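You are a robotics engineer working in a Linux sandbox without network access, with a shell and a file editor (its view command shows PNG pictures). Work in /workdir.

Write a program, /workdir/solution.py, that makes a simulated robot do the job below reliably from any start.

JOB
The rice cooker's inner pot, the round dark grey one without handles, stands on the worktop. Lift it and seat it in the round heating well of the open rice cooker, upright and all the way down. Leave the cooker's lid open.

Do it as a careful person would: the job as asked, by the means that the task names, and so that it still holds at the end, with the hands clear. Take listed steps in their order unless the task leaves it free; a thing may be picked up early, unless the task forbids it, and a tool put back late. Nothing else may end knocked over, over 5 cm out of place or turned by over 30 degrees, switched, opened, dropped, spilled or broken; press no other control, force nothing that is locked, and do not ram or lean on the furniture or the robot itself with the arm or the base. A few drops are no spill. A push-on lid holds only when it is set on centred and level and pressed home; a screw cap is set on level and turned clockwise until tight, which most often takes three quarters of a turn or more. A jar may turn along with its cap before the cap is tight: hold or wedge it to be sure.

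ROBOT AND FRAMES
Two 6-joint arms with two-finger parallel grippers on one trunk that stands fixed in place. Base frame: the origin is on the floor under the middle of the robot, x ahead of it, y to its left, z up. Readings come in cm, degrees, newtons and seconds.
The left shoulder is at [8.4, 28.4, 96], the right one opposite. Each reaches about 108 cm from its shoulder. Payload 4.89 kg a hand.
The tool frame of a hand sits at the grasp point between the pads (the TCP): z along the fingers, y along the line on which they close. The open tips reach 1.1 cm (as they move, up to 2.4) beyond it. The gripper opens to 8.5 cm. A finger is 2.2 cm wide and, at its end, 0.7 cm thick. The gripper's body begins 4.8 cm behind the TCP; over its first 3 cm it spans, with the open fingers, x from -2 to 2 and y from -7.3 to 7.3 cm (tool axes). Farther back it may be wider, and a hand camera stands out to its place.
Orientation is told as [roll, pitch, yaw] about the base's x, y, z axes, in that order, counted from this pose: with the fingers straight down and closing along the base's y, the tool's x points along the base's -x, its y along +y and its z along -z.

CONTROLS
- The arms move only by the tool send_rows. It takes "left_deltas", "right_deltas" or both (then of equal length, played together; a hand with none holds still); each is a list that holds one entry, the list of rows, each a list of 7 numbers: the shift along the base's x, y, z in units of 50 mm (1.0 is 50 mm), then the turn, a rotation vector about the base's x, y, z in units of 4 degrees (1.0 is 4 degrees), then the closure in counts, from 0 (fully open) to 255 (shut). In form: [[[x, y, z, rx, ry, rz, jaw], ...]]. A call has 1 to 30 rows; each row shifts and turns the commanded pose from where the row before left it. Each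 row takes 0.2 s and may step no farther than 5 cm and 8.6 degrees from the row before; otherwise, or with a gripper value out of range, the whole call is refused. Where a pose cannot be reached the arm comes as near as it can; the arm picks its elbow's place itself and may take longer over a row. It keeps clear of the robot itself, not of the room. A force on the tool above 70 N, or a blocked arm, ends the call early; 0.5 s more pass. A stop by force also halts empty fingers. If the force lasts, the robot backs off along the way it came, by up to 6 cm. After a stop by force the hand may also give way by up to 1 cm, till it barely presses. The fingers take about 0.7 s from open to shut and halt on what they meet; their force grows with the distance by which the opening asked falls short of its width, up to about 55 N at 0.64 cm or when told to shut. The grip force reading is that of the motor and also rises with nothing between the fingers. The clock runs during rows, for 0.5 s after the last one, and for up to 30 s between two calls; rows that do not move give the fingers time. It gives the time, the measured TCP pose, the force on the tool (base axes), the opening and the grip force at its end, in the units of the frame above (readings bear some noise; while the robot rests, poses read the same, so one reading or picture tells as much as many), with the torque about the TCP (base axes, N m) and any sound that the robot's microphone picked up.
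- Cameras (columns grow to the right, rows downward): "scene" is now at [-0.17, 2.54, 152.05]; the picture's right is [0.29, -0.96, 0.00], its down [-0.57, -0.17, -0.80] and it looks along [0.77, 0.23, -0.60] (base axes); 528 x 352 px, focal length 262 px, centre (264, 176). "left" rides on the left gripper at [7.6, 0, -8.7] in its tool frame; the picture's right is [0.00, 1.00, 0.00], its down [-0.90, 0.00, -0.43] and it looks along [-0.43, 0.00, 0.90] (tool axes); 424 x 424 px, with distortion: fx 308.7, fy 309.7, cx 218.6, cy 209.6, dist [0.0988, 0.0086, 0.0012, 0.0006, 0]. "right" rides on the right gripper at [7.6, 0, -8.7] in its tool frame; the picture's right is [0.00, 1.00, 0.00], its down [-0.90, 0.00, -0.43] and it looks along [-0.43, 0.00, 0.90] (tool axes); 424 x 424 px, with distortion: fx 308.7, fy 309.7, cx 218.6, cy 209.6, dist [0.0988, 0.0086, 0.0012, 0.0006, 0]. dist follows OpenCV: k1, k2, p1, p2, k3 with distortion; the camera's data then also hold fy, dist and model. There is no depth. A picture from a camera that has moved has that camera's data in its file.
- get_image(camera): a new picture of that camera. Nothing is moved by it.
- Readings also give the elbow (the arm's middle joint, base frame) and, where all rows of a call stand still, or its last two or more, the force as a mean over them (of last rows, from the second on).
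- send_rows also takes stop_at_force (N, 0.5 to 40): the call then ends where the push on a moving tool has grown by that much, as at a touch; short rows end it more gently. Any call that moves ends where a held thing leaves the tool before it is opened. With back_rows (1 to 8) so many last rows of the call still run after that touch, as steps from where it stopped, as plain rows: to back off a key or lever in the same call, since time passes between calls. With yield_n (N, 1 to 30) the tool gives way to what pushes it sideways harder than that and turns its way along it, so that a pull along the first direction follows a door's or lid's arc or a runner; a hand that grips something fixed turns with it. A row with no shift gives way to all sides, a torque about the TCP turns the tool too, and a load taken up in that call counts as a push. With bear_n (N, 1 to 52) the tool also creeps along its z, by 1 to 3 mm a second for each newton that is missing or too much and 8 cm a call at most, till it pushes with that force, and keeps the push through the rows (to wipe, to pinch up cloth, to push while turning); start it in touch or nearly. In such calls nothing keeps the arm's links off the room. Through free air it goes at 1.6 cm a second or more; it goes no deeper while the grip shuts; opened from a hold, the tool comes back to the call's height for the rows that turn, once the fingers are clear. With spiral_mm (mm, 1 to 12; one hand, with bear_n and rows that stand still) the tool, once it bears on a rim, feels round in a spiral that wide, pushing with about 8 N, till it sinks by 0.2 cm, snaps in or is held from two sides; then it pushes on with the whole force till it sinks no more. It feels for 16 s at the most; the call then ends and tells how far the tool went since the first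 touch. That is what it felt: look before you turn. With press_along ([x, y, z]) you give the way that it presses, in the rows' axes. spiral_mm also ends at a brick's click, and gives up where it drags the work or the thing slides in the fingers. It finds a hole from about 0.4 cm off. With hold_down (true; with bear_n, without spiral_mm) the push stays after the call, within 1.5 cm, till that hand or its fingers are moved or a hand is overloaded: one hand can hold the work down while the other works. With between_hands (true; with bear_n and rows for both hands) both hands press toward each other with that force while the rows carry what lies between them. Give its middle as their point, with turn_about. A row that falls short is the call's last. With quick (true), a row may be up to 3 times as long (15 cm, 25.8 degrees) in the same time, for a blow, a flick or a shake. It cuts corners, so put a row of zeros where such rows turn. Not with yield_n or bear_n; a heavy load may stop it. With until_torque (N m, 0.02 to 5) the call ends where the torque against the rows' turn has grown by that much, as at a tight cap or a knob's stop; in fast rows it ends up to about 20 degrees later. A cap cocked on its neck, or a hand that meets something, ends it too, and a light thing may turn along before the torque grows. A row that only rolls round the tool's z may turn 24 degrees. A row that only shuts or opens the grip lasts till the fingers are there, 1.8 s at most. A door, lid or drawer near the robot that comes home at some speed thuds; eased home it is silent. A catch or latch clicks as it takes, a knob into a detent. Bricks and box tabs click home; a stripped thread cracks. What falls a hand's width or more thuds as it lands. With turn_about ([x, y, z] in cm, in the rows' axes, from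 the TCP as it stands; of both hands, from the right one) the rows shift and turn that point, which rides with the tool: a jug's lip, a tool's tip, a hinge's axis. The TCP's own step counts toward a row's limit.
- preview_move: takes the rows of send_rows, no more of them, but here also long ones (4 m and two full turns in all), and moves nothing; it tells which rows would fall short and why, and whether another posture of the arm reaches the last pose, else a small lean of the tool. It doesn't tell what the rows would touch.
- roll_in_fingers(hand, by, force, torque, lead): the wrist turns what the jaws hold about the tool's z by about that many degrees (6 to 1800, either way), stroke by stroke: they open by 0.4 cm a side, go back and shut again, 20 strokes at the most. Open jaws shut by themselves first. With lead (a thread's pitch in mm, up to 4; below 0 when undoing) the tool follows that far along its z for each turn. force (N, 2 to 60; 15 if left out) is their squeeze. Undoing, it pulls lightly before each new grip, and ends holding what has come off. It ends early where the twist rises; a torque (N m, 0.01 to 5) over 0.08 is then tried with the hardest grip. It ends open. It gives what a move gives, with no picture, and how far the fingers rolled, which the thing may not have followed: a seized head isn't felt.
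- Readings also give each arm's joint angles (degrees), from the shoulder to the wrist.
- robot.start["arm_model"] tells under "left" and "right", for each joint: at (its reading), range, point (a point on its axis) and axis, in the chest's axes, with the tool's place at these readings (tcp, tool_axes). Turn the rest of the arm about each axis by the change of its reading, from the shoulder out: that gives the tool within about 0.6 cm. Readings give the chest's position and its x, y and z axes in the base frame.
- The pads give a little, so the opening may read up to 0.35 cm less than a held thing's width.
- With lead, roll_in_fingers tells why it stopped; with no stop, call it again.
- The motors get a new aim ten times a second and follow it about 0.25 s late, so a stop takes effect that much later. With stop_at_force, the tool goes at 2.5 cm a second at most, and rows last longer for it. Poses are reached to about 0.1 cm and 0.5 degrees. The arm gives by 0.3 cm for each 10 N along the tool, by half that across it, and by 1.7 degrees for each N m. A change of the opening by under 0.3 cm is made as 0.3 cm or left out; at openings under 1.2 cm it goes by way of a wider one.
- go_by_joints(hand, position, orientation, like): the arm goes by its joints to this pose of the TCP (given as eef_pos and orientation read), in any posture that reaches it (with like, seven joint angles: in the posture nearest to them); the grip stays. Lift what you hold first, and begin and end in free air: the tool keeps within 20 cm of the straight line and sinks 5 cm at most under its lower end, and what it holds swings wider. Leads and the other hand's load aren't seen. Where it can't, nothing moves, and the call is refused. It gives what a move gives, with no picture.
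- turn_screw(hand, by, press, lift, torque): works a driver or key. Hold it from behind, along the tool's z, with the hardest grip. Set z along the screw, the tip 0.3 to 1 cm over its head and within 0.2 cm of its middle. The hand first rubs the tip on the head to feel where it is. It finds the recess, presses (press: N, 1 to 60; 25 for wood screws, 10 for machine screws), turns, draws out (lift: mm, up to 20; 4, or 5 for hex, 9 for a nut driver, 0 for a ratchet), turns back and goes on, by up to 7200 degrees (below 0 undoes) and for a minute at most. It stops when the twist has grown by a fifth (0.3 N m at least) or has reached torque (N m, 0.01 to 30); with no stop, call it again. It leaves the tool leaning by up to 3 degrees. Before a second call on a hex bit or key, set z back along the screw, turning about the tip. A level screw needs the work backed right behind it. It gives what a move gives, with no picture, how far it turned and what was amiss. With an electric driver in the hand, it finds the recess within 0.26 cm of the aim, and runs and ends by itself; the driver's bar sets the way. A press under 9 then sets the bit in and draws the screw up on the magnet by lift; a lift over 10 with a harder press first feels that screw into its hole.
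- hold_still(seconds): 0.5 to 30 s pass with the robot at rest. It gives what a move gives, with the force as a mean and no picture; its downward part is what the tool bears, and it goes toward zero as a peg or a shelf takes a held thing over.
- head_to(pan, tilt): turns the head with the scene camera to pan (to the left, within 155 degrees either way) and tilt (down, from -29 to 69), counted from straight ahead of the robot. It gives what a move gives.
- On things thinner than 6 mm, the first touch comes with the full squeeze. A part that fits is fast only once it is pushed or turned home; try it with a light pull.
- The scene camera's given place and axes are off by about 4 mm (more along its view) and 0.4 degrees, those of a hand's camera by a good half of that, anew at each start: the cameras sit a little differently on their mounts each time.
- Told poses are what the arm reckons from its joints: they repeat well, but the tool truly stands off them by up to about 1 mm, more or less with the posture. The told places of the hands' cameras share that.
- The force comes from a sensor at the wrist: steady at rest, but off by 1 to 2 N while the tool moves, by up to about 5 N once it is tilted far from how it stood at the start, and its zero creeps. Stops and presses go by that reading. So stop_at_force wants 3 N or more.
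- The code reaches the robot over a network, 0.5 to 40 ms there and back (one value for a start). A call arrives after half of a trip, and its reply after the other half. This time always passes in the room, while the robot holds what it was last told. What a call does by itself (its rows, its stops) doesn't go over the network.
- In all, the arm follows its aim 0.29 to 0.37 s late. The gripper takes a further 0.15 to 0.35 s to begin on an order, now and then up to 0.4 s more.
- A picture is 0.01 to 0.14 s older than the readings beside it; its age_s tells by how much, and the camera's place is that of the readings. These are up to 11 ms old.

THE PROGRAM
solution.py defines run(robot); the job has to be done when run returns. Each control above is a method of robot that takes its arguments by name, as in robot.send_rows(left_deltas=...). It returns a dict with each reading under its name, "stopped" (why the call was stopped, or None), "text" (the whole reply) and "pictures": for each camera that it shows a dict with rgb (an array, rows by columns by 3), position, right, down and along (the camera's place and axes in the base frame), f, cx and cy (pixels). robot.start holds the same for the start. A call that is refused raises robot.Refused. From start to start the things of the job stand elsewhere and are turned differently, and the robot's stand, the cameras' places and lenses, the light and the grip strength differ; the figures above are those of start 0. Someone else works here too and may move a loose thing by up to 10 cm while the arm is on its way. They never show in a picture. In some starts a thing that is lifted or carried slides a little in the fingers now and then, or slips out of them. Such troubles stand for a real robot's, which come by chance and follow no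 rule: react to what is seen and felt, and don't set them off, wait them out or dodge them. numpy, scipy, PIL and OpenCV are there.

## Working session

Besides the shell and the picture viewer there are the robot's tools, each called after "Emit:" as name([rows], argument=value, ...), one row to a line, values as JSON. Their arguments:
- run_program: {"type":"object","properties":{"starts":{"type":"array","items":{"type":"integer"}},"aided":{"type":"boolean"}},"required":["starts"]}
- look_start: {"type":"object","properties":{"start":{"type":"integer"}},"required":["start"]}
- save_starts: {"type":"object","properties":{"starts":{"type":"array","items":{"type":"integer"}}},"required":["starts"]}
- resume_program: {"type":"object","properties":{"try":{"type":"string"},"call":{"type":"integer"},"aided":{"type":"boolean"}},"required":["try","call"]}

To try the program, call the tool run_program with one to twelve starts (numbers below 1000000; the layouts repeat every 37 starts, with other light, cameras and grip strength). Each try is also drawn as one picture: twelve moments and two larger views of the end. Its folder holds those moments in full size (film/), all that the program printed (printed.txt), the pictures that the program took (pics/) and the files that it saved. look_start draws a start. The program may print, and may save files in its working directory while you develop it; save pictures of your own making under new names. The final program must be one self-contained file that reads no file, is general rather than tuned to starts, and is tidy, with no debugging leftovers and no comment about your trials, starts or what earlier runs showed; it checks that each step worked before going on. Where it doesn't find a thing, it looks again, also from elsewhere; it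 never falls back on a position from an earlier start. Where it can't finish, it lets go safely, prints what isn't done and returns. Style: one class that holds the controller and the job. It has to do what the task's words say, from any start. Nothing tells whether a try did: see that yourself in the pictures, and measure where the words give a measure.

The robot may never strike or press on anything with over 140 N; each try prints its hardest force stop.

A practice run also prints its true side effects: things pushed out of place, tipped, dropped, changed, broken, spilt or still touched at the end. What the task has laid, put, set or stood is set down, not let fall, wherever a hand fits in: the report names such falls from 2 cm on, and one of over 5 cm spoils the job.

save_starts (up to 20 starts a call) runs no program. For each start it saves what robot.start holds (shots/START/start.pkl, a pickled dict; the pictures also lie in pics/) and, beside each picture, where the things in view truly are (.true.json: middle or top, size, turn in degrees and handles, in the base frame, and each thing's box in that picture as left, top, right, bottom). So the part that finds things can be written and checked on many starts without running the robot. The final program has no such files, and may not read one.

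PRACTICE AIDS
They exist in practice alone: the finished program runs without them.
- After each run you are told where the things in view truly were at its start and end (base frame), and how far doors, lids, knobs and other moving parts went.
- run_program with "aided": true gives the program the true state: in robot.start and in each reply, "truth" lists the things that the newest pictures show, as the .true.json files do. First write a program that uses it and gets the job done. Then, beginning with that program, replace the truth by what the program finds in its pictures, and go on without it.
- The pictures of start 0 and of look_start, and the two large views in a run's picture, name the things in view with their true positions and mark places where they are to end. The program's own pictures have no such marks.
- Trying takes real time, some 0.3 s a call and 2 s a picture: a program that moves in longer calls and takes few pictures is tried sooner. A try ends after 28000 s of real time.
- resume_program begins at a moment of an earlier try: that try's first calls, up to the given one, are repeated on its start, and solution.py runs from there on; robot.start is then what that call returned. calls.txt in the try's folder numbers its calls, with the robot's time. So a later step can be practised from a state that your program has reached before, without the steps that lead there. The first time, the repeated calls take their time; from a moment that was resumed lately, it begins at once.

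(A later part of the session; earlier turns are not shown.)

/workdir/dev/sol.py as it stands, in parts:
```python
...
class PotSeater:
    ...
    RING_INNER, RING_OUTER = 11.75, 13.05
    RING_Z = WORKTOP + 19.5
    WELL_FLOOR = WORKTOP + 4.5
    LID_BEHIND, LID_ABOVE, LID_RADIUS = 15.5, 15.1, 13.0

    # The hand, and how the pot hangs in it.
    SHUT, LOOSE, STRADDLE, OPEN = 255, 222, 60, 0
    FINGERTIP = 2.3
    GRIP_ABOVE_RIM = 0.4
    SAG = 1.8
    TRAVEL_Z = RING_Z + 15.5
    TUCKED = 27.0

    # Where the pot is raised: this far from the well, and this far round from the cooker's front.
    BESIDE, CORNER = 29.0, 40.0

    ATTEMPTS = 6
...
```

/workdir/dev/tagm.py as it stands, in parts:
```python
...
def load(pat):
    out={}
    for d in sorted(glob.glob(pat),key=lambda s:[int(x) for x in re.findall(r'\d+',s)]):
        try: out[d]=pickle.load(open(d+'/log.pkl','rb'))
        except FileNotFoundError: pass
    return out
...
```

```bash
cd /workdir && sed -e 's/GRIP_ABOVE_RIM = 0.4/GRIP_ABOVE_RIM = -1.3/' dev/sol.py | cat - dev/harness.py > solution.py && grep -n "GRIP_ABOVE_RIM =" solution.py
```

```text
30:    GRIP_ABOVE_RIM = -1.3
```

Emit:
run_program(starts=[21,8,31], aided=true)

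```text
start 21: the program ran to its end; ended at 112 s after 84 calls; force stops 0; side effects: none; picture: runs/015_start21/film.png
truly, at the start (base frame, cm): rice cooker pot middle [74.6, 13.6, 94.1], turned -83.0 degrees; rice cooker cook key middle [72.8, 38.3, 100.7], slid to -0.0 (shut 0.0, open 0.3); rice cooker stop key middle [76.4, 34.8, 100.7], slid to -0.0 (shut 0.0, open 0.3); rice cooker middle [85.1, 47.1, 97.0], turned -45.0 degrees
truly, at the end (base frame, cm): rice cooker pot middle [84.6, 46.8, 98.6], turned -43.0 degrees; rice cooker well top [85.0, 47.0, 91.5], turned -45.0 degrees; rice cooker cook key middle [72.8, 38.3, 100.7], slid to -0.0 (shut 0.0, open 0.3)
truly, parts that move: rice cooker cook key slides from 0 (shut) to 3 (open) mm: -0 at the start, -0 to -0 on the way, -0 at the end; rice cooker stop key slides from 0 (shut) to 3 (open) mm: -0 at the start, -0 to -0 on the way, -0 at the end; rice cooker lid turns from 0 (shut) to 92 (open) degrees: 91.5 at the start, 91.5 to 91.5 on the way, 91.5 at the end
  stop 18 straddle_wall t 21.2 stopped in row 14 (left hand): the force on the tool changed by as muc
  stop 34 bring_over_well t 40.3 stopped in row 4 (left hand): the held thing left the tool; the comman
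Setback: the pot slipped out of the fingers
Done: the pot is seated in the well and the lid is open.

start 8: the program ran to its end; ended at 95 s after 74 calls; force stops 0; side effects: none; picture: runs/015_start8/film.png
truly, at the start (base frame, cm): rice cooker pot middle [72.7, 1.2, 94.1], turned -164.0 degrees; rice cooker cook key middle [72.8, 38.3, 100.7], slid to -0.0 (shut 0.0, open 0.3); rice cooker stop key middle [76.4, 34.8, 100.7], slid to -0.0 (shut 0.0, open 0.3); rice cooker middle [85.1, 47.1, 97.0], turned -45.0 degrees
truly, at the end (base frame, cm): rice cooker pot middle [84.7, 46.7, 98.6], turned -132.0 degrees; rice cooker well top [85.0, 47.0, 91.5], turned -45.0 degrees; rice cooker cook key middle [72.8, 38.3, 100.7], slid to -0.0 (shut 0.0, open 0.3)
truly, parts that move: rice cooker cook key slides from 0 (shut) to 3 (open) mm: -0 at the start, -0 to -0 on the way, -0 at the end; rice cooker stop key slides from 0 (shut) to 3 (open) mm: -0 at the start, -0 to -0 on the way, -0 at the end; rice cooker lid turns from 0 (shut) to 92 (open) degrees: 91.5 at the start, 91.5 to 91.5 on the way, 91.5 at the end
  stop 24 <genexpr> t 26.6 stopped in row 1 (left hand): the held thing left the tool; the comman
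Setback: the pot slipped out of the fingers
Done: the pot is seated in the well and the lid is open.

start 31: the program ran to its end; ended at 70 s after 53 calls; force stops 0; side effects: none; picture: runs/015_start31/film.png
truly, at the start (base frame, cm): rice cooker pot middle [75.3, 8.6, 94.1], turned 179.0 degrees; rice cooker cook key middle [72.8, 38.3, 100.7], slid to -0.0 (shut 0.0, open 0.3); rice cooker stop key middle [76.4, 34.8, 100.7], slid to -0.0 (shut 0.0, open 0.3)
truly, at the end (base frame, cm): rice cooker pot middle [84.7, 47.1, 98.6], turned -161.0 degrees; rice cooker well top [85.0, 47.0, 91.5], turned -45.0 degrees; rice cooker cook key middle [72.8, 38.3, 100.7], slid to -0.0 (shut 0.0, open 0.3)
truly, parts that move: rice cooker cook key slides from 0 (shut) to 3 (open) mm: -0 at the start, -0 to -0 on the way, -0 at the end; rice cooker stop key slides from 0 (shut) to 3 (open) mm: -0 at the start, -0 to -0 on the way, -0 at the end; rice cooker lid turns from 0 (shut) to 92 (open) degrees: 91.5 at the start, 91.5 to 91.5 on the way, 91.5 at the end
Done: the pot is seated in the well and the lid is open.
```

```bash
cd /workdir && cat dev/sol.py dev/harness.py > solution.py && grep -n "GRIP_ABOVE_RIM =" solution.py
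```

```text
30:    GRIP_ABOVE_RIM = 0.4
```

Emit:
run_program(starts=[46,47,49,50,51,52,53,54,55,56,57,58])

```text
start 46: the program ran to its end; ended at 72 s after 55 calls; force stops 0; side effects: none; picture: runs/016_start46/film.png
truly, at the start (base frame, cm): rice cooker pot middle [75.8, 0.5, 94.1], turned -7.0 degrees; rice cooker cook key middle [72.8, 33.3, 100.7], slid to -0.0 (shut 0.0, open 0.3); rice cooker stop key middle [76.4, 29.8, 100.7], slid to -0.0 (shut 0.0, open 0.3); rice cooker middle [85.1, 42.1, 97.0], turned -45.0 degrees; rice cooker lid middle [96.1, 53.0, 121.6], turned to 91.5 degrees (shut 0.0, open 92.0)
truly, at the end (base frame, cm): rice cooker pot middle [85.0, 42.1, 98.6], turned 15.0 degrees; rice cooker well top [85.0, 42.0, 91.5], turned -45.0 degrees
truly, parts that move: rice cooker cook key slides from 0 (shut) to 3 (open) mm: -0 at the start, -0 to -0 on the way, -0 at the end; rice cooker stop key slides from 0 (shut) to 3 (open) mm: -0 at the start, -0 to -0 on the way, -0 at the end; rice cooker lid turns from 0 (shut) to 92 (open) degrees: 91.5 at the start, 91.5 to 91.5 on the way, 91.5 at the end
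Done: the pot is seated in the well and the lid is open.

start 47: the program ran to its end; ended at 84 s after 68 calls; force stops 0; side effects: none; picture: runs/016_start47/film.png
truly, at the start (base frame, cm): rice cooker pot middle [70.2, 10.3, 94.1], turned 85.0 degrees; rice cooker cook key middle [72.8, 38.3, 100.7], slid to -0.0 (shut 0.0, open 0.3); rice cooker middle [85.1, 47.1, 97.0], turned -45.0 degrees; rice cooker lid middle [96.1, 58.0, 121.6], turned to 91.5 degrees (shut 0.0, open 92.0)
truly, at the end (base frame, cm): rice cooker pot middle [85.0, 46.7, 98.6], turned 108.0 degrees; rice cooker well top [84.9, 47.0, 91.5], turned -45.0 degrees; rice cooker cook key middle [72.8, 38.3, 100.7], slid to -0.0 (shut 0.0, open 0.3)
truly, parts that move: rice cooker cook key slides from 0 (shut) to 3 (open) mm: -0 at the start, -0 to -0 on the way, -0 at the end; rice cooker lid turns from 0 (shut) to 92 (open) degrees: 91.5 at the start, 91.5 to 91.5 on the way, 91.5 at the end; rice cooker stop key slides from 0 (shut) to 3 (open) mm: -0 at the start, -0 to -0 on the way, -0 at the end
  stop 18 straddle_wall t 20.6 stopped in row 15 (left hand): the force on the tool changed by as muc
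Done: the pot is seated in the well and the lid is open.

start 49: the program ran to its end; ended at 70 s after 55 calls; force stops 0; side effects: none; picture: runs/016_start49/film.png
truly, at the start (base frame, cm): rice cooker pot middle [74.4, 13.2, 94.1], turned 17.0 degrees; rice cooker cook key middle [72.8, 43.3, 100.7], slid to -0.0 (shut 0.0, open 0.3); rice cooker stop key middle [76.4, 39.8, 100.7], slid to -0.0 (shut 0.0, open 0.3); rice cooker middle [85.1, 52.1, 97.0], turned -45.0 degrees
truly, at the end (base frame, cm): rice cooker pot middle [84.9, 51.9, 98.6], turned 51.0 degrees; rice cooker well top [85.0, 52.0, 91.5], turned -45.0 degrees; rice cooker cook key middle [72.8, 43.3, 100.7], slid to -0.0 (shut 0.0, open 0.3)
truly, parts that move: rice cooker cook key slides from 0 (shut) to 3 (open) mm: -0 at the start, -0 to -0 on the way, -0 at the end; rice cooker stop key slides from 0 (shut) to 3 (open) mm: -0 at the start, -0 to -0 on the way, -0 at the end; rice cooker lid turns from 0 (shut) to 92 (open) degrees: 91.5 at the start, 91.5 to 91.5 on the way, 91.5 at the end
Done: the pot is seated in the well and the lid is open.

start 50: the program ran to its end; ended at 73 s after 59 calls; force stops 0; side effects: none; picture: runs/016_start50/film.png
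truly, at the start (base frame, cm): rice cooker pot middle [72.6, 2.2, 94.1], turned 180.0 degrees; rice cooker cook key middle [72.8, 33.3, 100.7], slid to -0.0 (shut 0.0, open 0.3); rice cooker stop key middle [76.4, 29.8, 100.7], slid to -0.0 (shut 0.0, open 0.3)
truly, at the end (base frame, cm): rice cooker pot middle [85.0, 42.0, 98.6], turned -151.0 degrees; rice cooker well top [85.0, 42.0, 91.5], turned -45.0 degrees
truly, parts that move: rice cooker cook key slides from 0 (shut) to 3 (open) mm: -0 at the start, -0 to -0 on the way, -0 at the end; rice cooker stop key slides from 0 (shut) to 3 (open) mm: -0 at the start, -0 to -0 on the way, -0 at the end; rice cooker lid turns from 0 (shut) to 92 (open) degrees: 91.5 at the start, 91.5 to 91.6 on the way, 91.6 at the end
Done: the pot is seated in the well and the lid is open.

start 51: the program ran to its end; ended at 92 s after 68 calls; force stops 0; side effects: none; picture: runs/016_start51/film.png
truly, at the start (base frame, cm): rice cooker pot middle [74.7, -2.5, 94.1], turned 96.0 degrees; rice cooker cook key middle [72.8, 38.3, 100.7], slid to -0.0 (shut 0.0, open 0.3); rice cooker middle [85.1, 47.1, 97.0], turned -45.0 degrees
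truly, at the end (base frame, cm): rice cooker pot middle [85.0, 47.1, 98.6], turned 139.0 degrees; rice cooker well top [85.0, 47.0, 91.5], turned -45.0 degrees; rice cooker cook key middle [72.8, 38.3, 100.7], slid to -0.0 (shut 0.0, open 0.3)
truly, parts that move: rice cooker cook key slides from 0 (shut) to 3 (open) mm: -0 at the start, -0 to -0 on the way, -0 at the end; rice cooker lid turns from 0 (shut) to 92 (open) degrees: 91.5 at the start, 91.5 to 91.5 on the way, 91.5 at the end; rice cooker stop key slides from 0 (shut) to 3 (open) mm: -0 at the start, -0 to -0 on the way, -0 at the end
Done: the pot is seated in the well and the lid is open.

start 52: the program ran to its end; ended at 86 s after 68 calls; force stops 0; side effects: none; picture: runs/016_start52/film.png
truly, at the start (base frame, cm): rice cooker pot middle [74.6, 1.0, 94.1], turned 98.0 degrees; rice cooker cook key middle [72.8, 28.3, 100.7], slid to -0.0 (shut 0.0, open 0.3); rice cooker stop key middle [76.4, 24.8, 100.7], slid to -0.0 (shut 0.0, open 0.3)
truly, at the end (base frame, cm): rice cooker pot middle [85.2, 36.9, 98.6], turned 133.0 degrees; rice cooker well top [85.0, 37.0, 91.5], turned -45.0 degrees
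truly, parts that move: rice cooker cook key slides from 0 (shut) to 3 (open) mm: -0 at the start, -0 to -0 on the way, -0 at the end; rice cooker stop key slides from 0 (shut) to 3 (open) mm: -0 at the start, -0 to -0 on the way, -0 at the end; rice cooker lid turns from 0 (shut) to 92 (open) degrees: 91.5 at the start, 91.5 to 91.5 on the way, 91.5 at the end
Done: the pot is seated in the well and the lid is open.

start 53: the program ran to its end; ended at 73 s after 59 calls; force stops 0; side effects: none; picture: runs/016_start53/film.png
truly, at the start (base frame, cm): rice cooker pot middle [71.9, 6.1, 94.1], turned 60.0 degrees; rice cooker middle [85.1, 42.1, 97.0], turned -45.0 degrees; rice cooker lid middle [96.1, 53.0, 121.6], turned to 91.5 degrees (shut 0.0, open 92.0)
truly, at the end (base frame, cm): rice cooker pot middle [84.9, 42.0, 98.6], turned 89.0 degrees; rice cooker well top [85.0, 42.0, 91.5], turned -45.0 degrees; rice cooker cook key middle [72.8, 33.3, 100.7], slid to -0.0 (shut 0.0, open 0.3)
truly, parts that move: rice cooker lid turns from 0 (shut) to 92 (open) degrees: 91.5 at the start, 91.5 to 91.6 on the way, 91.6 at the end; rice cooker cook key slides from 0 (shut) to 3 (open) mm: -0 at the start, -0 to -0 on the way, -0 at the end; rice cooker stop key slides from 0 (shut) to 3 (open) mm: -0 at the start, -0 to -0 on the way, -0 at the end
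Done: the pot is seated in the well and the lid is open.

start 54: the program ran to its end; ended at 86 s after 68 calls; force stops 0; side effects: none; picture: runs/016_start54/film.png
truly, at the start (base frame, cm): rice cooker pot middle [73.9, 13.4, 94.1], turned 22.0 degrees; rice cooker cook key middle [72.8, 43.3, 100.7], slid to -0.0 (shut 0.0, open 0.3); rice cooker stop key middle [76.4, 39.8, 100.7], slid to -0.0 (shut 0.0, open 0.3)
truly, at the end (base frame, cm): rice cooker pot middle [84.7, 52.0, 98.6], turned 51.0 degrees; rice cooker well top [85.0, 52.0, 91.5], turned -45.0 degrees; rice cooker cook key middle [72.8, 43.3, 100.7], slid to -0.0 (shut 0.0, open 0.3)
truly, parts that move: rice cooker cook key slides from 0 (shut) to 3 (open) mm: -0 at the start, -0 to -0 on the way, -0 at the end; rice cooker stop key slides from 0 (shut) to 3 (open) mm: -0 at the start, -0 to -0 on the way, -0 at the end; rice cooker lid turns from 0 (shut) to 92 (open) degrees: 91.5 at the start, 91.5 to 91.5 on the way, 91.5 at the end
Done: the pot is seated in the well and the lid is open.

start 55: the program ran to its end; ended at 75 s after 56 calls; force stops 0; side effects: none; picture: runs/016_start55/film.png
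truly, at the start (base frame, cm): rice cooker pot middle [71.8, 7.0, 94.1], turned 58.0 degrees; rice cooker cook key middle [72.8, 38.3, 100.7], slid to -0.0 (shut 0.0, open 0.3); rice cooker stop key middle [76.4, 34.8, 100.7], slid to -0.0 (shut 0.0, open 0.3)
truly, at the end (base frame, cm): rice cooker pot middle [84.9, 47.2, 98.6], turned 79.0 degrees; rice cooker well top [85.0, 47.0, 91.5], turned -45.0 degrees; rice cooker cook key middle [72.8, 38.3, 100.7], slid to -0.0 (shut 0.0, open 0.3)
truly, parts that move: rice cooker cook key slides from 0 (shut) to 3 (open) mm: -0 at the start, -0 to -0 on the way, -0 at the end; rice cooker stop key slides from 0 (shut) to 3 (open) mm: -0 at the start, -0 to -0 on the way, -0 at the end; rice cooker lid turns from 0 (shut) to 92 (open) degrees: 91.5 at the start, 91.5 to 91.6 on the way, 91.6 at the end
Done: the pot is seated in the well and the lid is open.

start 56: the program ran to its end; ended at 74 s after 56 calls; force stops 0; side effects: none; picture: runs/016_start56/film.png
truly, at the start (base frame, cm): rice cooker pot middle [70.1, -0.6, 94.1], turned 72.0 degrees; rice cooker cook key middle [72.8, 38.3, 100.7], slid to -0.0 (shut 0.0, open 0.3); rice cooker stop key middle [76.4, 34.8, 100.7], slid to -0.0 (shut 0.0, open 0.3)
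truly, at the end (base frame, cm): rice cooker pot middle [85.0, 46.9, 98.6], turned 108.0 degrees; rice cooker well top [85.0, 47.0, 91.5], turned -45.0 degrees; rice cooker cook key middle [72.8, 38.3, 100.7], slid to -0.0 (shut 0.0, open 0.3)
truly, parts that move: rice cooker cook key slides from 0 (shut) to 3 (open) mm: -0 at the start, -0 to -0 on the way, -0 at the end; rice cooker stop key slides from 0 (shut) to 3 (open) mm: -0 at the start, -0 to -0 on the way, -0 at the end; rice cooker lid turns from 0 (shut) to 92 (open) degrees: 91.5 at the start, 91.5 to 91.5 on the way, 91.5 at the end
Done: the pot is seated in the well and the lid is open.

start 57: the program ran to its end; ended at 72 s after 56 calls; force stops 0; side effects: none; picture: runs/016_start57/film.png
truly, at the start (base frame, cm): rice cooker pot middle [73.8, 1.5, 94.1], turned 98.0 degrees; rice cooker middle [85.1, 37.1, 97.0], turned -45.0 degrees; rice cooker lid middle [96.1, 48.0, 121.6], turned to 91.5 degrees (shut 0.0, open 92.0)
truly, at the end (base frame, cm): rice cooker pot middle [84.4, 36.9, 98.6], turned 134.0 degrees; rice cooker well top [84.8, 36.9, 91.5], turned -45.0 degrees
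truly, parts that move: rice cooker lid turns from 0 (shut) to 92 (open) degrees: 91.5 at the start, 91.5 to 92 on the way, 92 at the end; rice cooker cook key slides from 0 (shut) to 3 (open) mm: -0 at the start, -0 to -0 on the way, -0 at the end; rice cooker stop key slides from 0 (shut) to 3 (open) mm: -0 at the start, -0 to -0 on the way, -0 at the end
Done: the pot is seated in the well and the lid is open.

start 58: the program ran to its end; ended at 104 s after 84 calls; force stops 0; side effects: none; picture: runs/016_start58/film.png
truly, at the start (base frame, cm): rice cooker pot middle [74.6, 13.6, 94.1], turned -83.0 degrees; rice cooker middle [85.1, 47.1, 97.0], turned -45.0 degrees
truly, at the end (base frame, cm): rice cooker pot middle [85.0, 46.7, 98.6], turned -72.0 degrees; rice cooker well top [85.0, 47.0, 91.5], turned -45.0 degrees; rice cooker cook key middle [72.8, 38.3, 100.7], slid to -0.0 (shut 0.0, open 0.3)
truly, parts that move: rice cooker lid turns from 0 (shut) to 92 (open) degrees: 91.5 at the start, 91.5 to 91.5 on the way, 91.5 at the end; rice cooker cook key slides from 0 (shut) to 3 (open) mm: -0 at the start, -0 to -0 on the way, -0 at the end; rice cooker stop key slides from 0 (shut) to 3 (open) mm: -0 at the start, -0 to -0 on the way, -0 at the end
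  stop 31 bring_over_well t 36.0 stopped in row 4 (left hand): the held thing left the tool; the comman
Setback: the pot slipped out of the fingers
Done: the pot is seated in the well and the lid is open.
```

Emit:
run_program(starts=[59,60,61,62,63,64,65,66,67,68,69,70])

```text
start 59: the program ran to its end; ended at 86 s after 68 calls; force stops 0; side effects: none; picture: runs/017_start59/film.png
truly, at the start (base frame, cm): rice cooker pot middle [69.4, -0.5, 94.1], turned -178.0 degrees; rice cooker cook key middle [72.8, 38.3, 100.7], slid to -0.0 (shut 0.0, open 0.3); rice cooker stop key middle [76.4, 34.8, 100.7], slid to -0.0 (shut 0.0, open 0.3)
truly, at the end (base frame, cm): rice cooker pot middle [85.2, 47.1, 98.6], turned -136.0 degrees; rice cooker well top [85.0, 47.0, 91.5], turned -45.0 degrees; rice cooker cook key middle [72.8, 38.4, 100.7], slid to -0.0 (shut 0.0, open 0.3)
truly, parts that move: rice cooker cook key slides from 0 (shut) to 3 (open) mm: -0 at the start, -0 to -0 on the way, -0 at the end; rice cooker stop key slides from 0 (shut) to 3 (open) mm: -0 at the start, -0 to -0 on the way, -0 at the end; rice cooker lid turns from 0 (shut) to 92 (open) degrees: 91.5 at the start, 91.5 to 91.5 on the way, 91.5 at the end
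Done: the pot is seated in the well and the lid is open.

start 60: the program ran to its end; ended at 74 s after 59 calls; force stops 0; side effects: none; picture: runs/017_start60/film.png
truly, at the start (base frame, cm): rice cooker pot middle [71.6, 19.0, 94.1], turned -87.0 degrees; rice cooker cook key middle [72.8, 43.3, 100.7], slid to -0.0 (shut 0.0, open 0.3); rice cooker stop key middle [76.4, 39.8, 100.7], slid to -0.0 (shut 0.0, open 0.3); rice cooker middle [85.1, 52.1, 97.0], turned -45.0 degrees
truly, at the end (base frame, cm): rice cooker pot middle [84.9, 52.2, 98.6], turned -68.0 degrees; rice cooker well top [85.0, 52.0, 91.5], turned -45.0 degrees; rice cooker cook key middle [72.8, 43.4, 100.7], slid to -0.0 (shut 0.0, open 0.3)
truly, parts that move: rice cooker cook key slides from 0 (shut) to 3 (open) mm: -0 at the start, -0 to -0 on the way, -0 at the end; rice cooker stop key slides from 0 (shut) to 3 (open) mm: -0 at the start, -0 to -0 on the way, -0 at the end; rice cooker lid turns from 0 (shut) to 92 (open) degrees: 91.5 at the start, 91.5 to 91.6 on the way, 91.6 at the end
Done: the pot is seated in the well and the lid is open.

start 61: the program ran to its end; ended at 74 s after 56 calls; force stops 0; side effects: none; picture: runs/017_start61/film.png
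truly, at the start (base frame, cm): rice cooker pot middle [72.3, -4.6, 94.1], turned 162.0 degrees; rice cooker cook key middle [72.8, 38.3, 100.7], slid to -0.0 (shut 0.0, open 0.3); rice cooker stop key middle [76.4, 34.8, 100.7], slid to -0.0 (shut 0.0, open 0.3); rice cooker middle [85.1, 47.1, 97.0], turned -45.0 degrees
truly, at the end (base frame, cm): rice cooker pot middle [84.5, 46.9, 98.6], turned -164.0 degrees; rice cooker well top [84.9, 47.0, 91.5], turned -45.0 degrees; rice cooker cook key middle [72.7, 38.4, 100.7], slid to -0.0 (shut 0.0, open 0.3)
truly, parts that move: rice cooker cook key slides from 0 (shut) to 3 (open) mm: -0 at the start, -0 to -0 on the way, -0 at the end; rice cooker stop key slides from 0 (shut) to 3 (open) mm: -0 at the start, -0 to -0 on the way, -0 at the end; rice cooker lid turns from 0 (shut) to 92 (open) degrees: 91.5 at the start, 91.5 to 91.5 on the way, 91.5 at the end
Done: the pot is seated in the well and the lid is open.

start 62: the program ran to its end; ended at 71 s after 56 calls; force stops 0; side effects: none; picture: runs/017_start62/film.png
truly, at the start (base frame, cm): rice cooker pot middle [74.0, -3.1, 94.1], turned 98.0 degrees; rice cooker cook key middle [72.8, 33.3, 100.7], slid to -0.0 (shut 0.0, open 0.3); rice cooker stop key middle [76.4, 29.8, 100.7], slid to -0.0 (shut 0.0, open 0.3)
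truly, at the end (base frame, cm): rice cooker pot middle [85.0, 41.5, 98.6], turned 134.0 degrees; rice cooker well top [85.0, 42.0, 91.5], turned -45.0 degrees; rice cooker cook key middle [72.8, 33.3, 100.7], slid to -0.0 (shut 0.0, open 0.3)
truly, parts that move: rice cooker cook key slides from 0 (shut) to 3 (open) mm: -0 at the start, -0 to -0 on the way, -0 at the end; rice cooker stop key slides from 0 (shut) to 3 (open) mm: -0 at the start, -0 to -0 on the way, -0 at the end; rice cooker lid turns from 0 (shut) to 92 (open) degrees: 91.5 at the start, 91.5 to 91.5 on the way, 91.5 at the end
Done: the pot is seated in the well and the lid is open.

start 63: the program ran to its end; ended at 168 s after 128 calls; force stops 0; side effects: none; picture: runs/017_start63/film.png
truly, at the start (base frame, cm): rice cooker pot middle [73.8, -1.5, 94.1], turned -160.0 degrees; rice cooker cook key middle [72.8, 38.3, 100.7], slid to -0.0 (shut 0.0, open 0.3); rice cooker middle [85.1, 47.1, 97.0], turned -45.0 degrees; rice cooker lid middle [96.1, 58.0, 121.6], turned to 91.5 degrees (shut 0.0, open 92.0); freezer door middle [44.0, -73.8, 150.8], turned to 0.0 degrees (shut 0.0, open 120.0)
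truly, at the end (base frame, cm): rice cooker pot middle [85.1, 47.2, 98.6], turned -131.0 degrees; rice cooker well top [85.0, 47.0, 91.5], turned -45.0 degrees; freezer door middle [44.0, -73.8, 150.8], turned to 0.0 degrees (shut 0.0, open 120.0); rice cooker cook key middle [72.8, 38.3, 100.7], slid to -0.0 (shut 0.0, open 0.3)
truly, parts that move: rice cooker cook key slides from 0 (shut) to 3 (open) mm: -0 at the start, -0 to -0 on the way, -0 at the end; rice cooker lid turns from 0 (shut) to 92 (open) degrees: 91.5 at the start, 91.5 to 91.5 on the way, 91.5 at the end; freezer door turns from 0 (shut) to 120 (open) degrees: 0 at the start, 0 to 0 on the way, 0 at the end; rice cooker stop key slides from 0 (shut) to 3 (open) mm: -0 at the start, -0 to -0 on the way, -0 at the end
  stop 35 <genexpr> t 42.9 stopped in row 7 (left hand): the held thing left the tool; the comman
Setback: the pot slipped out of the fingers
  stop 54 bring_over_well t 69.9 stopped in row 4 (left hand): the held thing left the tool; the comman
Setback: the pot slipped out of the fingers
  stop 75 <genexpr> t 97.5 stopped in row 10 (left hand): the held thing left the tool; the comma
Setback: the pot slipped out of the fingers
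Done: the pot is seated in the well and the lid is open.

start 64: the program ran to its end; ended at 70 s after 56 calls; force stops 0; side effects: none; picture: runs/017_start64/film.png
truly, at the start (base frame, cm): rice cooker pot middle [74.1, 9.0, 94.1], turned 111.0 degrees; rice cooker cook key middle [72.8, 38.3, 100.7], slid to -0.0 (shut 0.0, open 0.3); rice cooker stop key middle [76.4, 34.8, 100.7], slid to -0.0 (shut 0.0, open 0.3); rice cooker middle [85.1, 47.1, 97.0], turned -45.0 degrees
truly, at the end (base frame, cm): rice cooker pot middle [85.0, 46.9, 98.6], turned 139.0 degrees; rice cooker well top [85.0, 47.0, 91.5], turned -45.0 degrees; rice cooker cook key middle [72.8, 38.3, 100.7], slid to -0.0 (shut 0.0, open 0.3)
truly, parts that move: rice cooker cook key slides from 0 (shut) to 3 (open) mm: -0 at the start, -0 to -0 on the way, -0 at the end; rice cooker stop key slides from 0 (shut) to 3 (open) mm: -0 at the start, -0 to -0 on the way, -0 at the end; rice cooker lid turns from 0 (shut) to 92 (open) degrees: 91.5 at the start, 91.5 to 91.5 on the way, 91.5 at the end
Done: the pot is seated in the well and the lid is open.

start 65: the program ran to its end; ended at 110 s after 87 calls; force stops 0; side effects: none; picture: runs/017_start65/film.png
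truly, at the start (base frame, cm): rice cooker pot middle [70.5, 10.3, 94.1], turned -83.0 degrees; rice cooker cook key middle [72.8, 38.3, 100.7], slid to -0.0 (shut 0.0, open 0.3); rice cooker stop key middle [76.4, 34.8, 100.7], slid to -0.0 (shut 0.0, open 0.3)
truly, at the end (base frame, cm): rice cooker pot middle [85.0, 46.9, 98.6], turned -41.0 degrees; rice cooker well top [85.0, 47.0, 91.5], turned -45.0 degrees; rice cooker cook key middle [72.8, 38.3, 100.7], slid to -0.0 (shut 0.0, open 0.3)
truly, parts that move: rice cooker cook key slides from 0 (shut) to 3 (open) mm: -0 at the start, -0 to -0 on the way, -0 at the end; rice cooker stop key slides from 0 (shut) to 3 (open) mm: -0 at the start, -0 to -0 on the way, -0 at the end; rice cooker lid turns from 0 (shut) to 92 (open) degrees: 91.5 at the start, 91.5 to 91.5 on the way, 91.5 at the end
  stop 31 bring_over_well t 34.2 stopped in row 4 (left hand): the held thing left the tool; the comman
Setback: the pot slipped out of the fingers
Done: the pot is seated in the well and the lid is open.

start 66: the program ran to its end; ended at 74 s after 56 calls; force stops 0; side effects: none; picture: runs/017_start66/film.png
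truly, at the start (base frame, cm): rice cooker pot middle [73.4, 4.4, 94.1], turned 165.0 degrees; rice cooker cook key middle [72.8, 38.3, 100.7], slid to -0.0 (shut 0.0, open 0.3); rice cooker stop key middle [76.4, 34.8, 100.7], slid to -0.0 (shut 0.0, open 0.3)
truly, at the end (base frame, cm): rice cooker pot middle [85.2, 47.1, 98.6], turned -161.0 degrees; rice cooker well top [85.0, 47.0, 91.5], turned -45.0 degrees; rice cooker cook key middle [72.8, 38.3, 100.7], slid to -0.0 (shut 0.0, open 0.3)
truly, parts that move: rice cooker cook key slides from 0 (shut) to 3 (open) mm: -0 at the start, -0 to -0 on the way, -0 at the end; rice cooker stop key slides from 0 (shut) to 3 (open) mm: -0 at the start, -0 to -0 on the way, -0 at the end; rice cooker lid turns from 0 (shut) to 92 (open) degrees: 91.5 at the start, 91.5 to 91.5 on the way, 91.5 at the end
Done: the pot is seated in the well and the lid is open.

start 67: the program ran to its end; ended at 91 s after 77 calls; force stops 0; side effects: rice cooker was pushed out of place; rice cooker cord was pushed out of place; picture: runs/017_start67/film.png
truly, at the start (base frame, cm): rice cooker pot middle [71.2, 10.8, 94.1], turned 152.0 degrees; rice cooker cook key middle [72.8, 43.3, 100.7], slid to -0.0 (shut 0.0, open 0.3); rice cooker stop key middle [76.4, 39.8, 100.7], slid to -0.0 (shut 0.0, open 0.3)
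truly, at the end (base frame, cm): rice cooker pot middle [73.6, 50.9, 98.6], turned 177.0 degrees; rice cooker well top [73.3, 50.7, 91.5], turned -27.0 degrees
truly, parts that move: rice cooker cook key slides from 0 (shut) to 3 (open) mm: -0 at the start, -0 to -0 on the way, -0 at the end; rice cooker stop key slides from 0 (shut) to 3 (open) mm: -0 at the start, -0 to -0 on the way, -0 at the end; rice cooker lid turns from 0 (shut) to 92 (open) degrees: 91.5 at the start, 91.1 to 92 on the way, 91.1 at the end
Done: the pot is seated in the well and the lid is open.

start 68: the program ran to its end; ended at 74 s after 56 calls; force stops 0; side effects: none; picture: runs/017_start68/film.png
truly, at the start (base frame, cm): rice cooker pot middle [75.3, 8.6, 94.1], turned 179.0 degrees; rice cooker cook key middle [72.8, 38.3, 100.7], slid to -0.0 (shut 0.0, open 0.3); rice cooker stop key middle [76.4, 34.8, 100.7], slid to -0.0 (shut 0.0, open 0.3)
truly, at the end (base frame, cm): rice cooker pot middle [85.0, 47.3, 98.6], turned -163.0 degrees; rice cooker well top [85.0, 47.0, 91.5], turned -45.0 degrees; rice cooker cook key middle [72.8, 38.3, 100.7], slid to -0.0 (shut 0.0, open 0.3)
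truly, parts that move: rice cooker cook key slides from 0 (shut) to 3 (open) mm: -0 at the start, -0 to -0 on the way, -0 at the end; rice cooker stop key slides from 0 (shut) to 3 (open) mm: -0 at the start, -0 to -0 on the way, -0 at the end; rice cooker lid turns from 0 (shut) to 92 (open) degrees: 91.5 at the start, 91.5 to 91.5 on the way, 91.5 at the end
Done: the pot is seated in the well and the lid is open.

start 69: the program ran to its end; ended at 74 s after 56 calls; force stops 0; side effects: none; picture: runs/017_start69/film.png
truly, at the start (base frame, cm): rice cooker pot middle [71.9, 0.3, 94.1], turned -86.0 degrees; rice cooker middle [85.1, 42.1, 97.0], turned -45.0 degrees; rice cooker lid middle [96.1, 53.0, 121.6], turned to 91.5 degrees (shut 0.0, open 92.0)
truly, at the end (base frame, cm): rice cooker pot middle [84.6, 42.1, 98.6], turned -46.0 degrees; rice cooker well top [85.0, 42.0, 91.5], turned -45.0 degrees
truly, parts that move: rice cooker lid turns from 0 (shut) to 92 (open) degrees: 91.5 at the start, 91.5 to 91.5 on the way, 91.5 at the end; rice cooker cook key slides from 0 (shut) to 3 (open) mm: -0 at the start, -0 to -0 on the way, -0 at the end; rice cooker stop key slides from 0 (shut) to 3 (open) mm: -0 at the start, -0 to -0 on the way, -0 at the end
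Done: the pot is seated in the well and the lid is open.

start 70: the program ran to its end; ended at 84 s after 68 calls; force stops 0; side effects: none; picture: runs/017_start70/film.png
truly, at the start (base frame, cm): rice cooker pot middle [71.3, 13.1, 94.1], turned 6.0 degrees; rice cooker cook key middle [72.8, 43.3, 100.7], slid to -0.0 (shut 0.0, open 0.3); rice cooker stop key middle [76.4, 39.8, 100.7], slid to -0.0 (shut 0.0, open 0.3); rice cooker middle [85.1, 52.1, 97.0], turned -45.0 degrees
truly, at the end (base frame, cm): rice cooker pot middle [84.8, 51.9, 98.6], turned 43.0 degrees; rice cooker well top [85.0, 52.0, 91.5], turned -45.0 degrees; rice cooker cook key middle [72.8, 43.3, 100.7], slid to -0.0 (shut 0.0, open 0.3)
truly, parts that move: rice cooker cook key slides from 0 (shut) to 3 (open) mm: -0 at the start, -0 to -0 on the way, -0 at the end; rice cooker stop key slides from 0 (shut) to 3 (open) mm: -0 at the start, -0 to -0 on the way, -0 at the end; rice cooker lid turns from 0 (shut) to 92 (open) degrees: 91.5 at the start, 91.5 to 91.5 on the way, 91.5 at the end
Done: the pot is seated in the well and the lid is open.
```

```bash
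cd /workdir && python3 - <<'E'
import pickle,numpy as np
L=pickle.load(open('runs/017_start67/log.pkl','rb'))
for e in L:
    if e['kind']=='note': print('      ',e['name'],e['caller'],np.round(e['result'][0],2) if e['name']=='fit' else e['result'], round(float(e['result'][1]),2) if e['name']=='fit' else ''); continue
    if e['kind']=='preview_move': continue
    if 'pic' in e: print(e['n'],'PIC',e['cam']); continue
    r=e['read']; print(e['n'],e['kind'],[x for x in e['stack'] if x not in('send','move','carry','shift')][0],r['t'],r['left_eef_pos'],r['left_orientation'],'F',r['left_wrist_force'],'gap',r['left_finger_gap'],str(r['stopped'] or '')[:50])
E
```

```text
1 send_rows tuck 1.3 [32.91, 39.42, 119.97] [0.0, -0.1, -0.1] F [-0.2, -0.8, 0.5] gap 8.53 
2 send_rows tuck 3.6 [32.91, 39.41, 119.97] [0.0, 0.0, -0.1] F [0.0, 0.0, 0.0] gap 8.53 
3 PIC scene
       spot_cooker sightings (array([ 86. ,  53. , 106.5]), np.float64(45.0)) 
5 send_rows rise 4.6 [32.9, 39.37, 121.99] [0.0, -0.1, -0.1] F [0.2, -1.1, -1.0] gap 8.53 
7 send_rows view_from_above 7.6 [75.14, 51.52, 121.96] [-0.2, 0.0, 7.8] F [0.2, -0.9, 0.2] gap 8.53 
8 PIC left
       fit measure_ring [ 85.    51.96 106.5 ] 0.74
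       pot_in_well inspect_well False 
9 send_rows tuck 10.6 [32.76, 45.65, 119.99] [-0.2, -0.2, 7.8] F [0.4, -0.2, 0.5] gap 8.53 
10 PIC scene
       spot_pot sightings [ 73.   11.  101.2] 
12 send_rows view_from_above 14.5 [61.23, 16.54, 118.28] [0.3, 0.1, -24.7] F [0.6, -0.6, 0.9] gap 8.53 
13 PIC left
       fit measure_rim [ 71.16  10.72 101.2 ] 0.84
15 send_rows straddle_wall 18.0 [61.72, 15.32, 108.68] [-0.1, 0.0, -115.8] F [-0.4, -0.7, 0.3] gap 6.52 
16 PIC left
       fit measure_rim [ 74.28  10.96 101.2 ] 0.93
17 send_rows take_pot 20.4 [61.83, 15.27, 112.68] [0.0, -0.1, -115.8] F [-0.4, -0.4, -0.9] gap 6.52 
19 send_rows rise 21.5 [61.81, 15.23, 118.15] [-0.2, 0.3, -115.8] F [-0.1, 0.0, -0.7] gap 6.52 
21 send_rows view_from_above 25.1 [62.49, 16.39, 118.18] [-0.1, -0.1, -24.6] F [-0.7, -1.1, -0.5] gap 8.53 
22 PIC left
       fit measure_rim [ 80.12  12.   101.2 ] 0.73
24 send_rows straddle_wall 28.5 [70.37, 15.94, 108.67] [0.0, 0.0, -112.0] F [-0.2, -0.5, 0.5] gap 6.52 
25 PIC left
       fit measure_rim [ 80.12  11.8  101.2 ] 1.0
27 send_rows straddle_wall 32.2 [70.44, 15.86, 101.65] [0.1, 0.0, -111.9] F [-0.4, 0.6, 0.7] gap 6.52 
28 PIC left
       fit measure_rim [ 80.12  11.76 101.2 ] 1.0
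29 send_rows set_jaw 35.1 [70.45, 15.85, 101.64] [0.5, 0.0, -112.2] F [0.3, -0.5, 0.1] gap 0.28 
30 PIC left
       fit measure_hold [-1.92 10.33  0.73] 0.99
31 send_rows bring_over_well 36.6 [70.36, 15.84, 105.65] [-0.2, -0.2, -112.1] F [-0.1, -0.1, -3.7] gap 0.28 
33 send_rows <genexpr> 38.5 [73.4, 27.31, 105.94] [0.5, 0.2, -104.2] F [-0.2, -1.2, -3.4] gap 0.28 
35 send_rows bring_over_well 41.2 [73.23, 27.33, 124.87] [0.0, -0.1, -103.8] F [0.3, 0.1, -3.7] gap 0.28 
36 PIC left
       fit measure_hold [-1.8  10.37  0.73] 0.99
38 send_rows bring_over_well 52.0 [74.93, 52.53, 124.92] [-0.1, 0.2, -83.0] F [-0.2, -0.4, -3.8] gap 0.28 
39 PIC left
       fit measure_hold [-1.92 10.33  0.73] 1.0
       fit measure_ring [ 85.04  51.72 106.5 ] 0.81
       misalignment bring_over_well 0.18346023631577948 
40 hold_still steady_force 53.4 [74.96, 52.51, 124.9] [-0.1, 0.2, -83.0] F [-0.2, -0.5, -4.0] gap 0.28 
42 send_rows lower_into_well 55.1 [75.06, 52.4, 122.36] [-0.2, -0.1, -83.0] F [0.5, 0.1, -3.5] gap 0.28 
43 hold_still steady_force 56.4 [75.05, 52.41, 122.38] [-0.1, -0.1, -83.0] F [0.5, -0.1, -3.5] gap 0.28 
45 send_rows lower_into_well 58.3 [75.07, 52.46, 119.49] [-0.2, -0.1, -83.0] F [0.7, -0.3, -2.0] gap 0.28 
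46 hold_still steady_force 59.6 [75.08, 52.46, 119.49] [-0.2, -0.1, -83.0] F [0.4, -0.2, -2.0] gap 0.28 
48 send_rows lower_into_well 61.7 [75.13, 52.51, 116.79] [-0.3, 0.2, -83.0] F [-0.2, -1.2, -3.3] gap 0.28 stopped in row 7 (left hand): the force on the too
49 hold_still steady_force 63.0 [75.13, 52.51, 116.87] [-0.2, -0.2, -82.8] F [-2.0, -1.7, -3.5] gap 0.32 
51 send_rows lower_into_well 64.1 [75.04, 52.36, 116.45] [0.4, 0.3, -82.8] F [0.9, 0.1, -3.3] gap 0.28 
52 hold_still steady_force 65.4 [75.03, 52.37, 116.44] [0.4, 0.2, -82.8] F [1.1, 0.2, -3.4] gap 0.28 
54 send_rows lower_into_well 67.4 [74.99, 52.43, 114.26] [0.1, 0.3, -83.1] F [0.1, 0.0, -3.1] gap 0.28 stopped in row 7 (left hand): the force on the too
55 hold_still steady_force 68.7 [75.03, 52.38, 114.27] [0.0, 0.1, -83.1] F [-3.1, -0.7, -2.4] gap 0.28 
57 send_rows lower_into_well 69.8 [74.84, 52.41, 113.46] [0.1, 0.0, -83.1] F [0.5, -1.0, -3.0] gap 0.28 
58 hold_still steady_force 71.1 [74.84, 52.41, 113.46] [0.1, 0.1, -83.1] F [0.7, -1.0, -3.1] gap 0.28 
60 send_rows lower_into_well 73.4 [74.83, 52.28, 110.61] [0.1, 0.1, -83.1] F [0.4, -0.1, -2.3] gap 0.28 stopped in row 7 (left hand): the force on the too
61 hold_still steady_force 74.7 [74.85, 52.31, 110.6] [0.1, 0.0, -83.2] F [-2.3, -0.3, -1.8] gap 0.28 
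63 send_rows lower_into_well 75.6 [74.85, 52.32, 110.5] [0.1, 0.0, -83.2] F [0.0, -0.6, -2.9] gap 0.28 
64 hold_still steady_force 76.9 [74.83, 52.32, 110.48] [0.1, 0.1, -83.1] F [0.3, -0.5, -3.3] gap 0.28 
66 send_rows lower_into_well 78.8 [74.75, 52.34, 108.4] [0.1, -0.2, -83.1] F [0.9, -0.7, -1.2] gap 0.28 stopped in row 7 (left hand): the force on the too
67 send_rows set_jaw 81.1 [74.95, 52.38, 108.42] [-0.3, -0.5, -83.2] F [3.4, -0.1, 0.5] gap 1.08 
68 send_rows let_go 83.0 [74.97, 52.4, 113.7] [-0.2, -0.9, -82.5] F [3.3, -0.2, -18.6] gap 1.08 
70 send_rows rise 84.3 [74.83, 52.35, 122.7] [-0.2, -0.3, -82.9] F [-0.2, 0.0, 0.0] gap 1.08 
72 send_rows view_from_above 87.6 [74.2, 50.19, 122.09] [0.0, -0.1, 7.1] F [0.2, 0.4, -0.4] gap 8.48 
73 PIC left
       fit measure_ring [ 73.33  50.72 106.5 ] 0.7
75 send_rows view_from_above 89.0 [62.4, 49.37, 121.95] [-0.1, -0.2, 7.1] F [-0.3, -0.7, -0.5] gap 8.48 
76 PIC left
       fit measure_ring [ 73.29  50.64 106.5 ] 0.74
       pot_in_well inspect_well True 
77 send_rows tuck 91.3 [32.85, 45.48, 120.04] [-0.1, -0.2, 7.1] F [0.6, -0.6, 0.0] gap 8.48 
```

View /workdir/runs/017_start67/film.png

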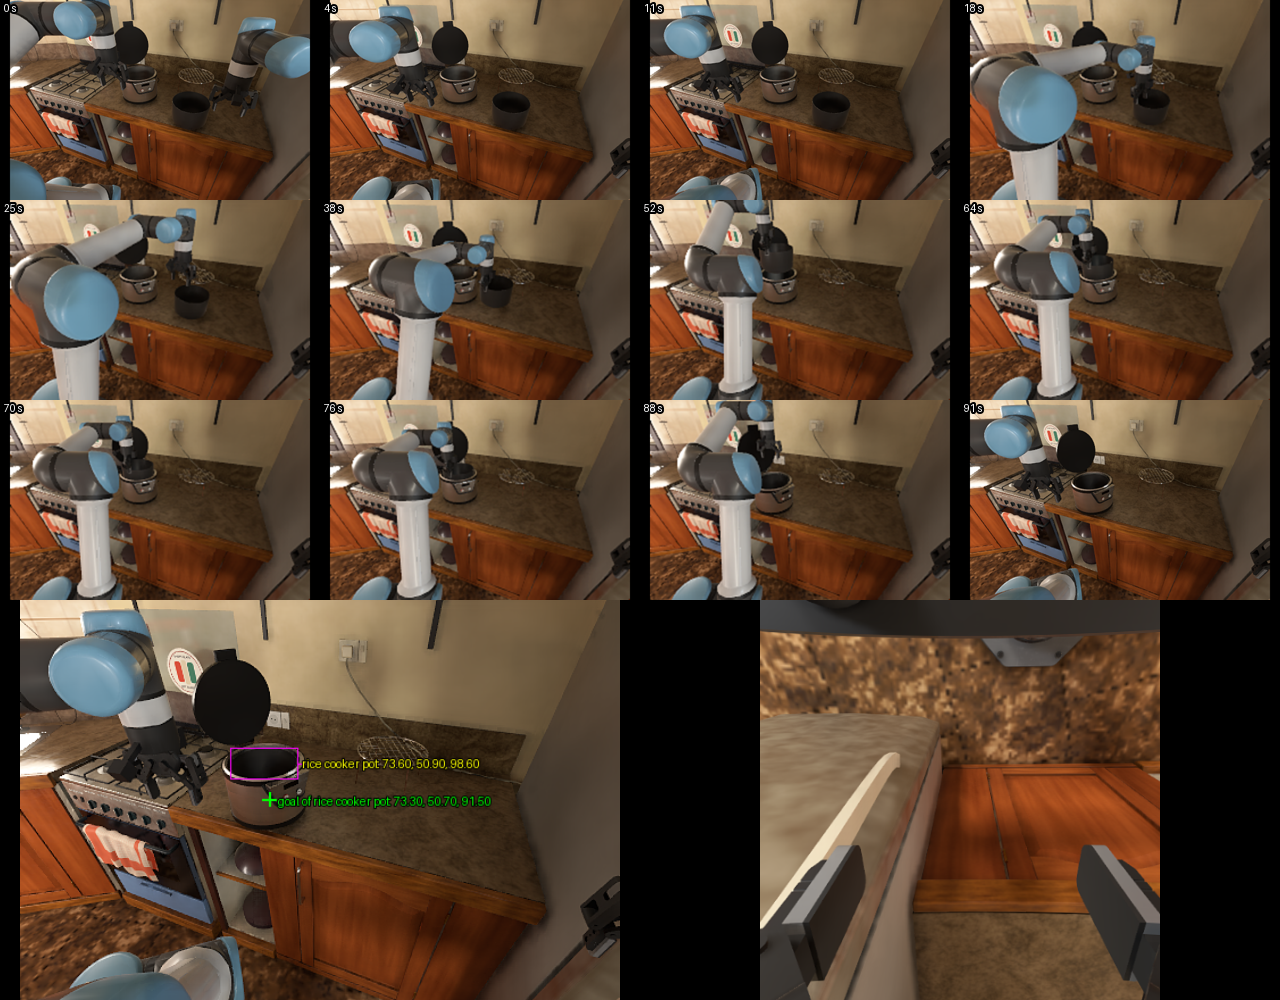

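```bash
cd /workdir && python3 - <<'E'
import pickle,glob,numpy as np
R=[]
for d in sorted(glob.glob('runs/01[1-367]_*')):
    L=[e for e in pickle.load(open(d+'/log.pkl','rb')) if e['kind']=='send_rows']
    h='right' if d.endswith(('start4','start41')) else 'left'
    for a,b,c in zip(L,L[1:],L[2:]):
        if 'lower_into_well' in a['stack'] and 'set_jaw' in b['stack']:
            R.append((a['read'][h+'_eef_pos'][2],d[5:],bool(a['read']['stopped']),a['read'][h+'_wrist_force'],b['read'][h+'_wrist_force'],c['read'][h+'_wrist_force']))
R.sort()
print(len(R),np.percentile([r[0] for r in R],[0,5,25,50,75,95,100]))
for r in R[:12]+R[-4:]: print(*r)
E
```

```text
60 [108.23   108.2695 108.34   108.53   108.845  108.9805 109.11  ]
108.23 011_start22 True [1.3, 0.2, -2.1] [3.4, 1.8, -0.2] [0.9, 1.5, -1.4]
108.23 017_start64 True [0.6, -0.4, -1.7] [1.9, 0.3, 0.6] [-0.1, -0.5, -0.6]
108.26 011_start19 True [0.1, -0.2, -1.8] [1.8, 0.0, 2.0] [-0.1, 0.5, 0.5]
108.27 012_start32 True [1.1, -0.3, -1.9] [2.2, -0.1, 1.6] [0.3, -0.2, 0.1]
108.29 016_start51 True [0.9, -0.1, -1.2] [2.2, 0.1, 0.4] [0.4, 0.4, -0.4]
108.3 012_start25 True [0.3, -0.9, -0.6] [1.7, -0.5, 1.8] [0.3, -0.6, 0.7]
108.3 016_start47 True [1.0, 0.0, -1.5] [2.0, -0.1, 2.0] [0.0, -0.1, 0.1]
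108.31 011_start15 True [0.9, -0.6, -2.2] [2.3, 0.2, -0.1] [0.2, 0.5, -0.3]
108.32 012_start29 True [0.1, -0.1, -1.8] [1.2, 0.9, 0.8] [-0.2, -0.1, -0.4]
108.32 017_start59 True [0.6, -0.2, -2.2] [1.4, -0.1, 1.0] [-0.1, -0.1, -0.1]
108.32 017_start63 True [-0.3, 0.1, -1.1] [1.4, 0.1, 1.2] [-0.2, 0.6, -0.4]
108.33 011_start18 True [0.3, -0.4, -1.9] [2.0, 0.4, 1.3] [-0.2, 0.2, -0.9]
108.98 013_start42 True [0.3, -0.4, -1.0] [-0.3, -0.2, 0.8] [-0.2, 0.0, 0.1]
108.99 013_start71 True [1.0, 0.6, -1.4] [-0.1, 0.9, 1.6] [-0.1, 0.4, 0.1]
109.01 016_start55 True [0.6, -0.6, -0.8] [1.3, -0.3, 0.6] [0.0, -0.9, 0.1]
109.11 017_start60 True [-1.5, 0.2, -4.6] [-0.3, -0.1, -0.5] [0.0, -0.4, -0.9]
```

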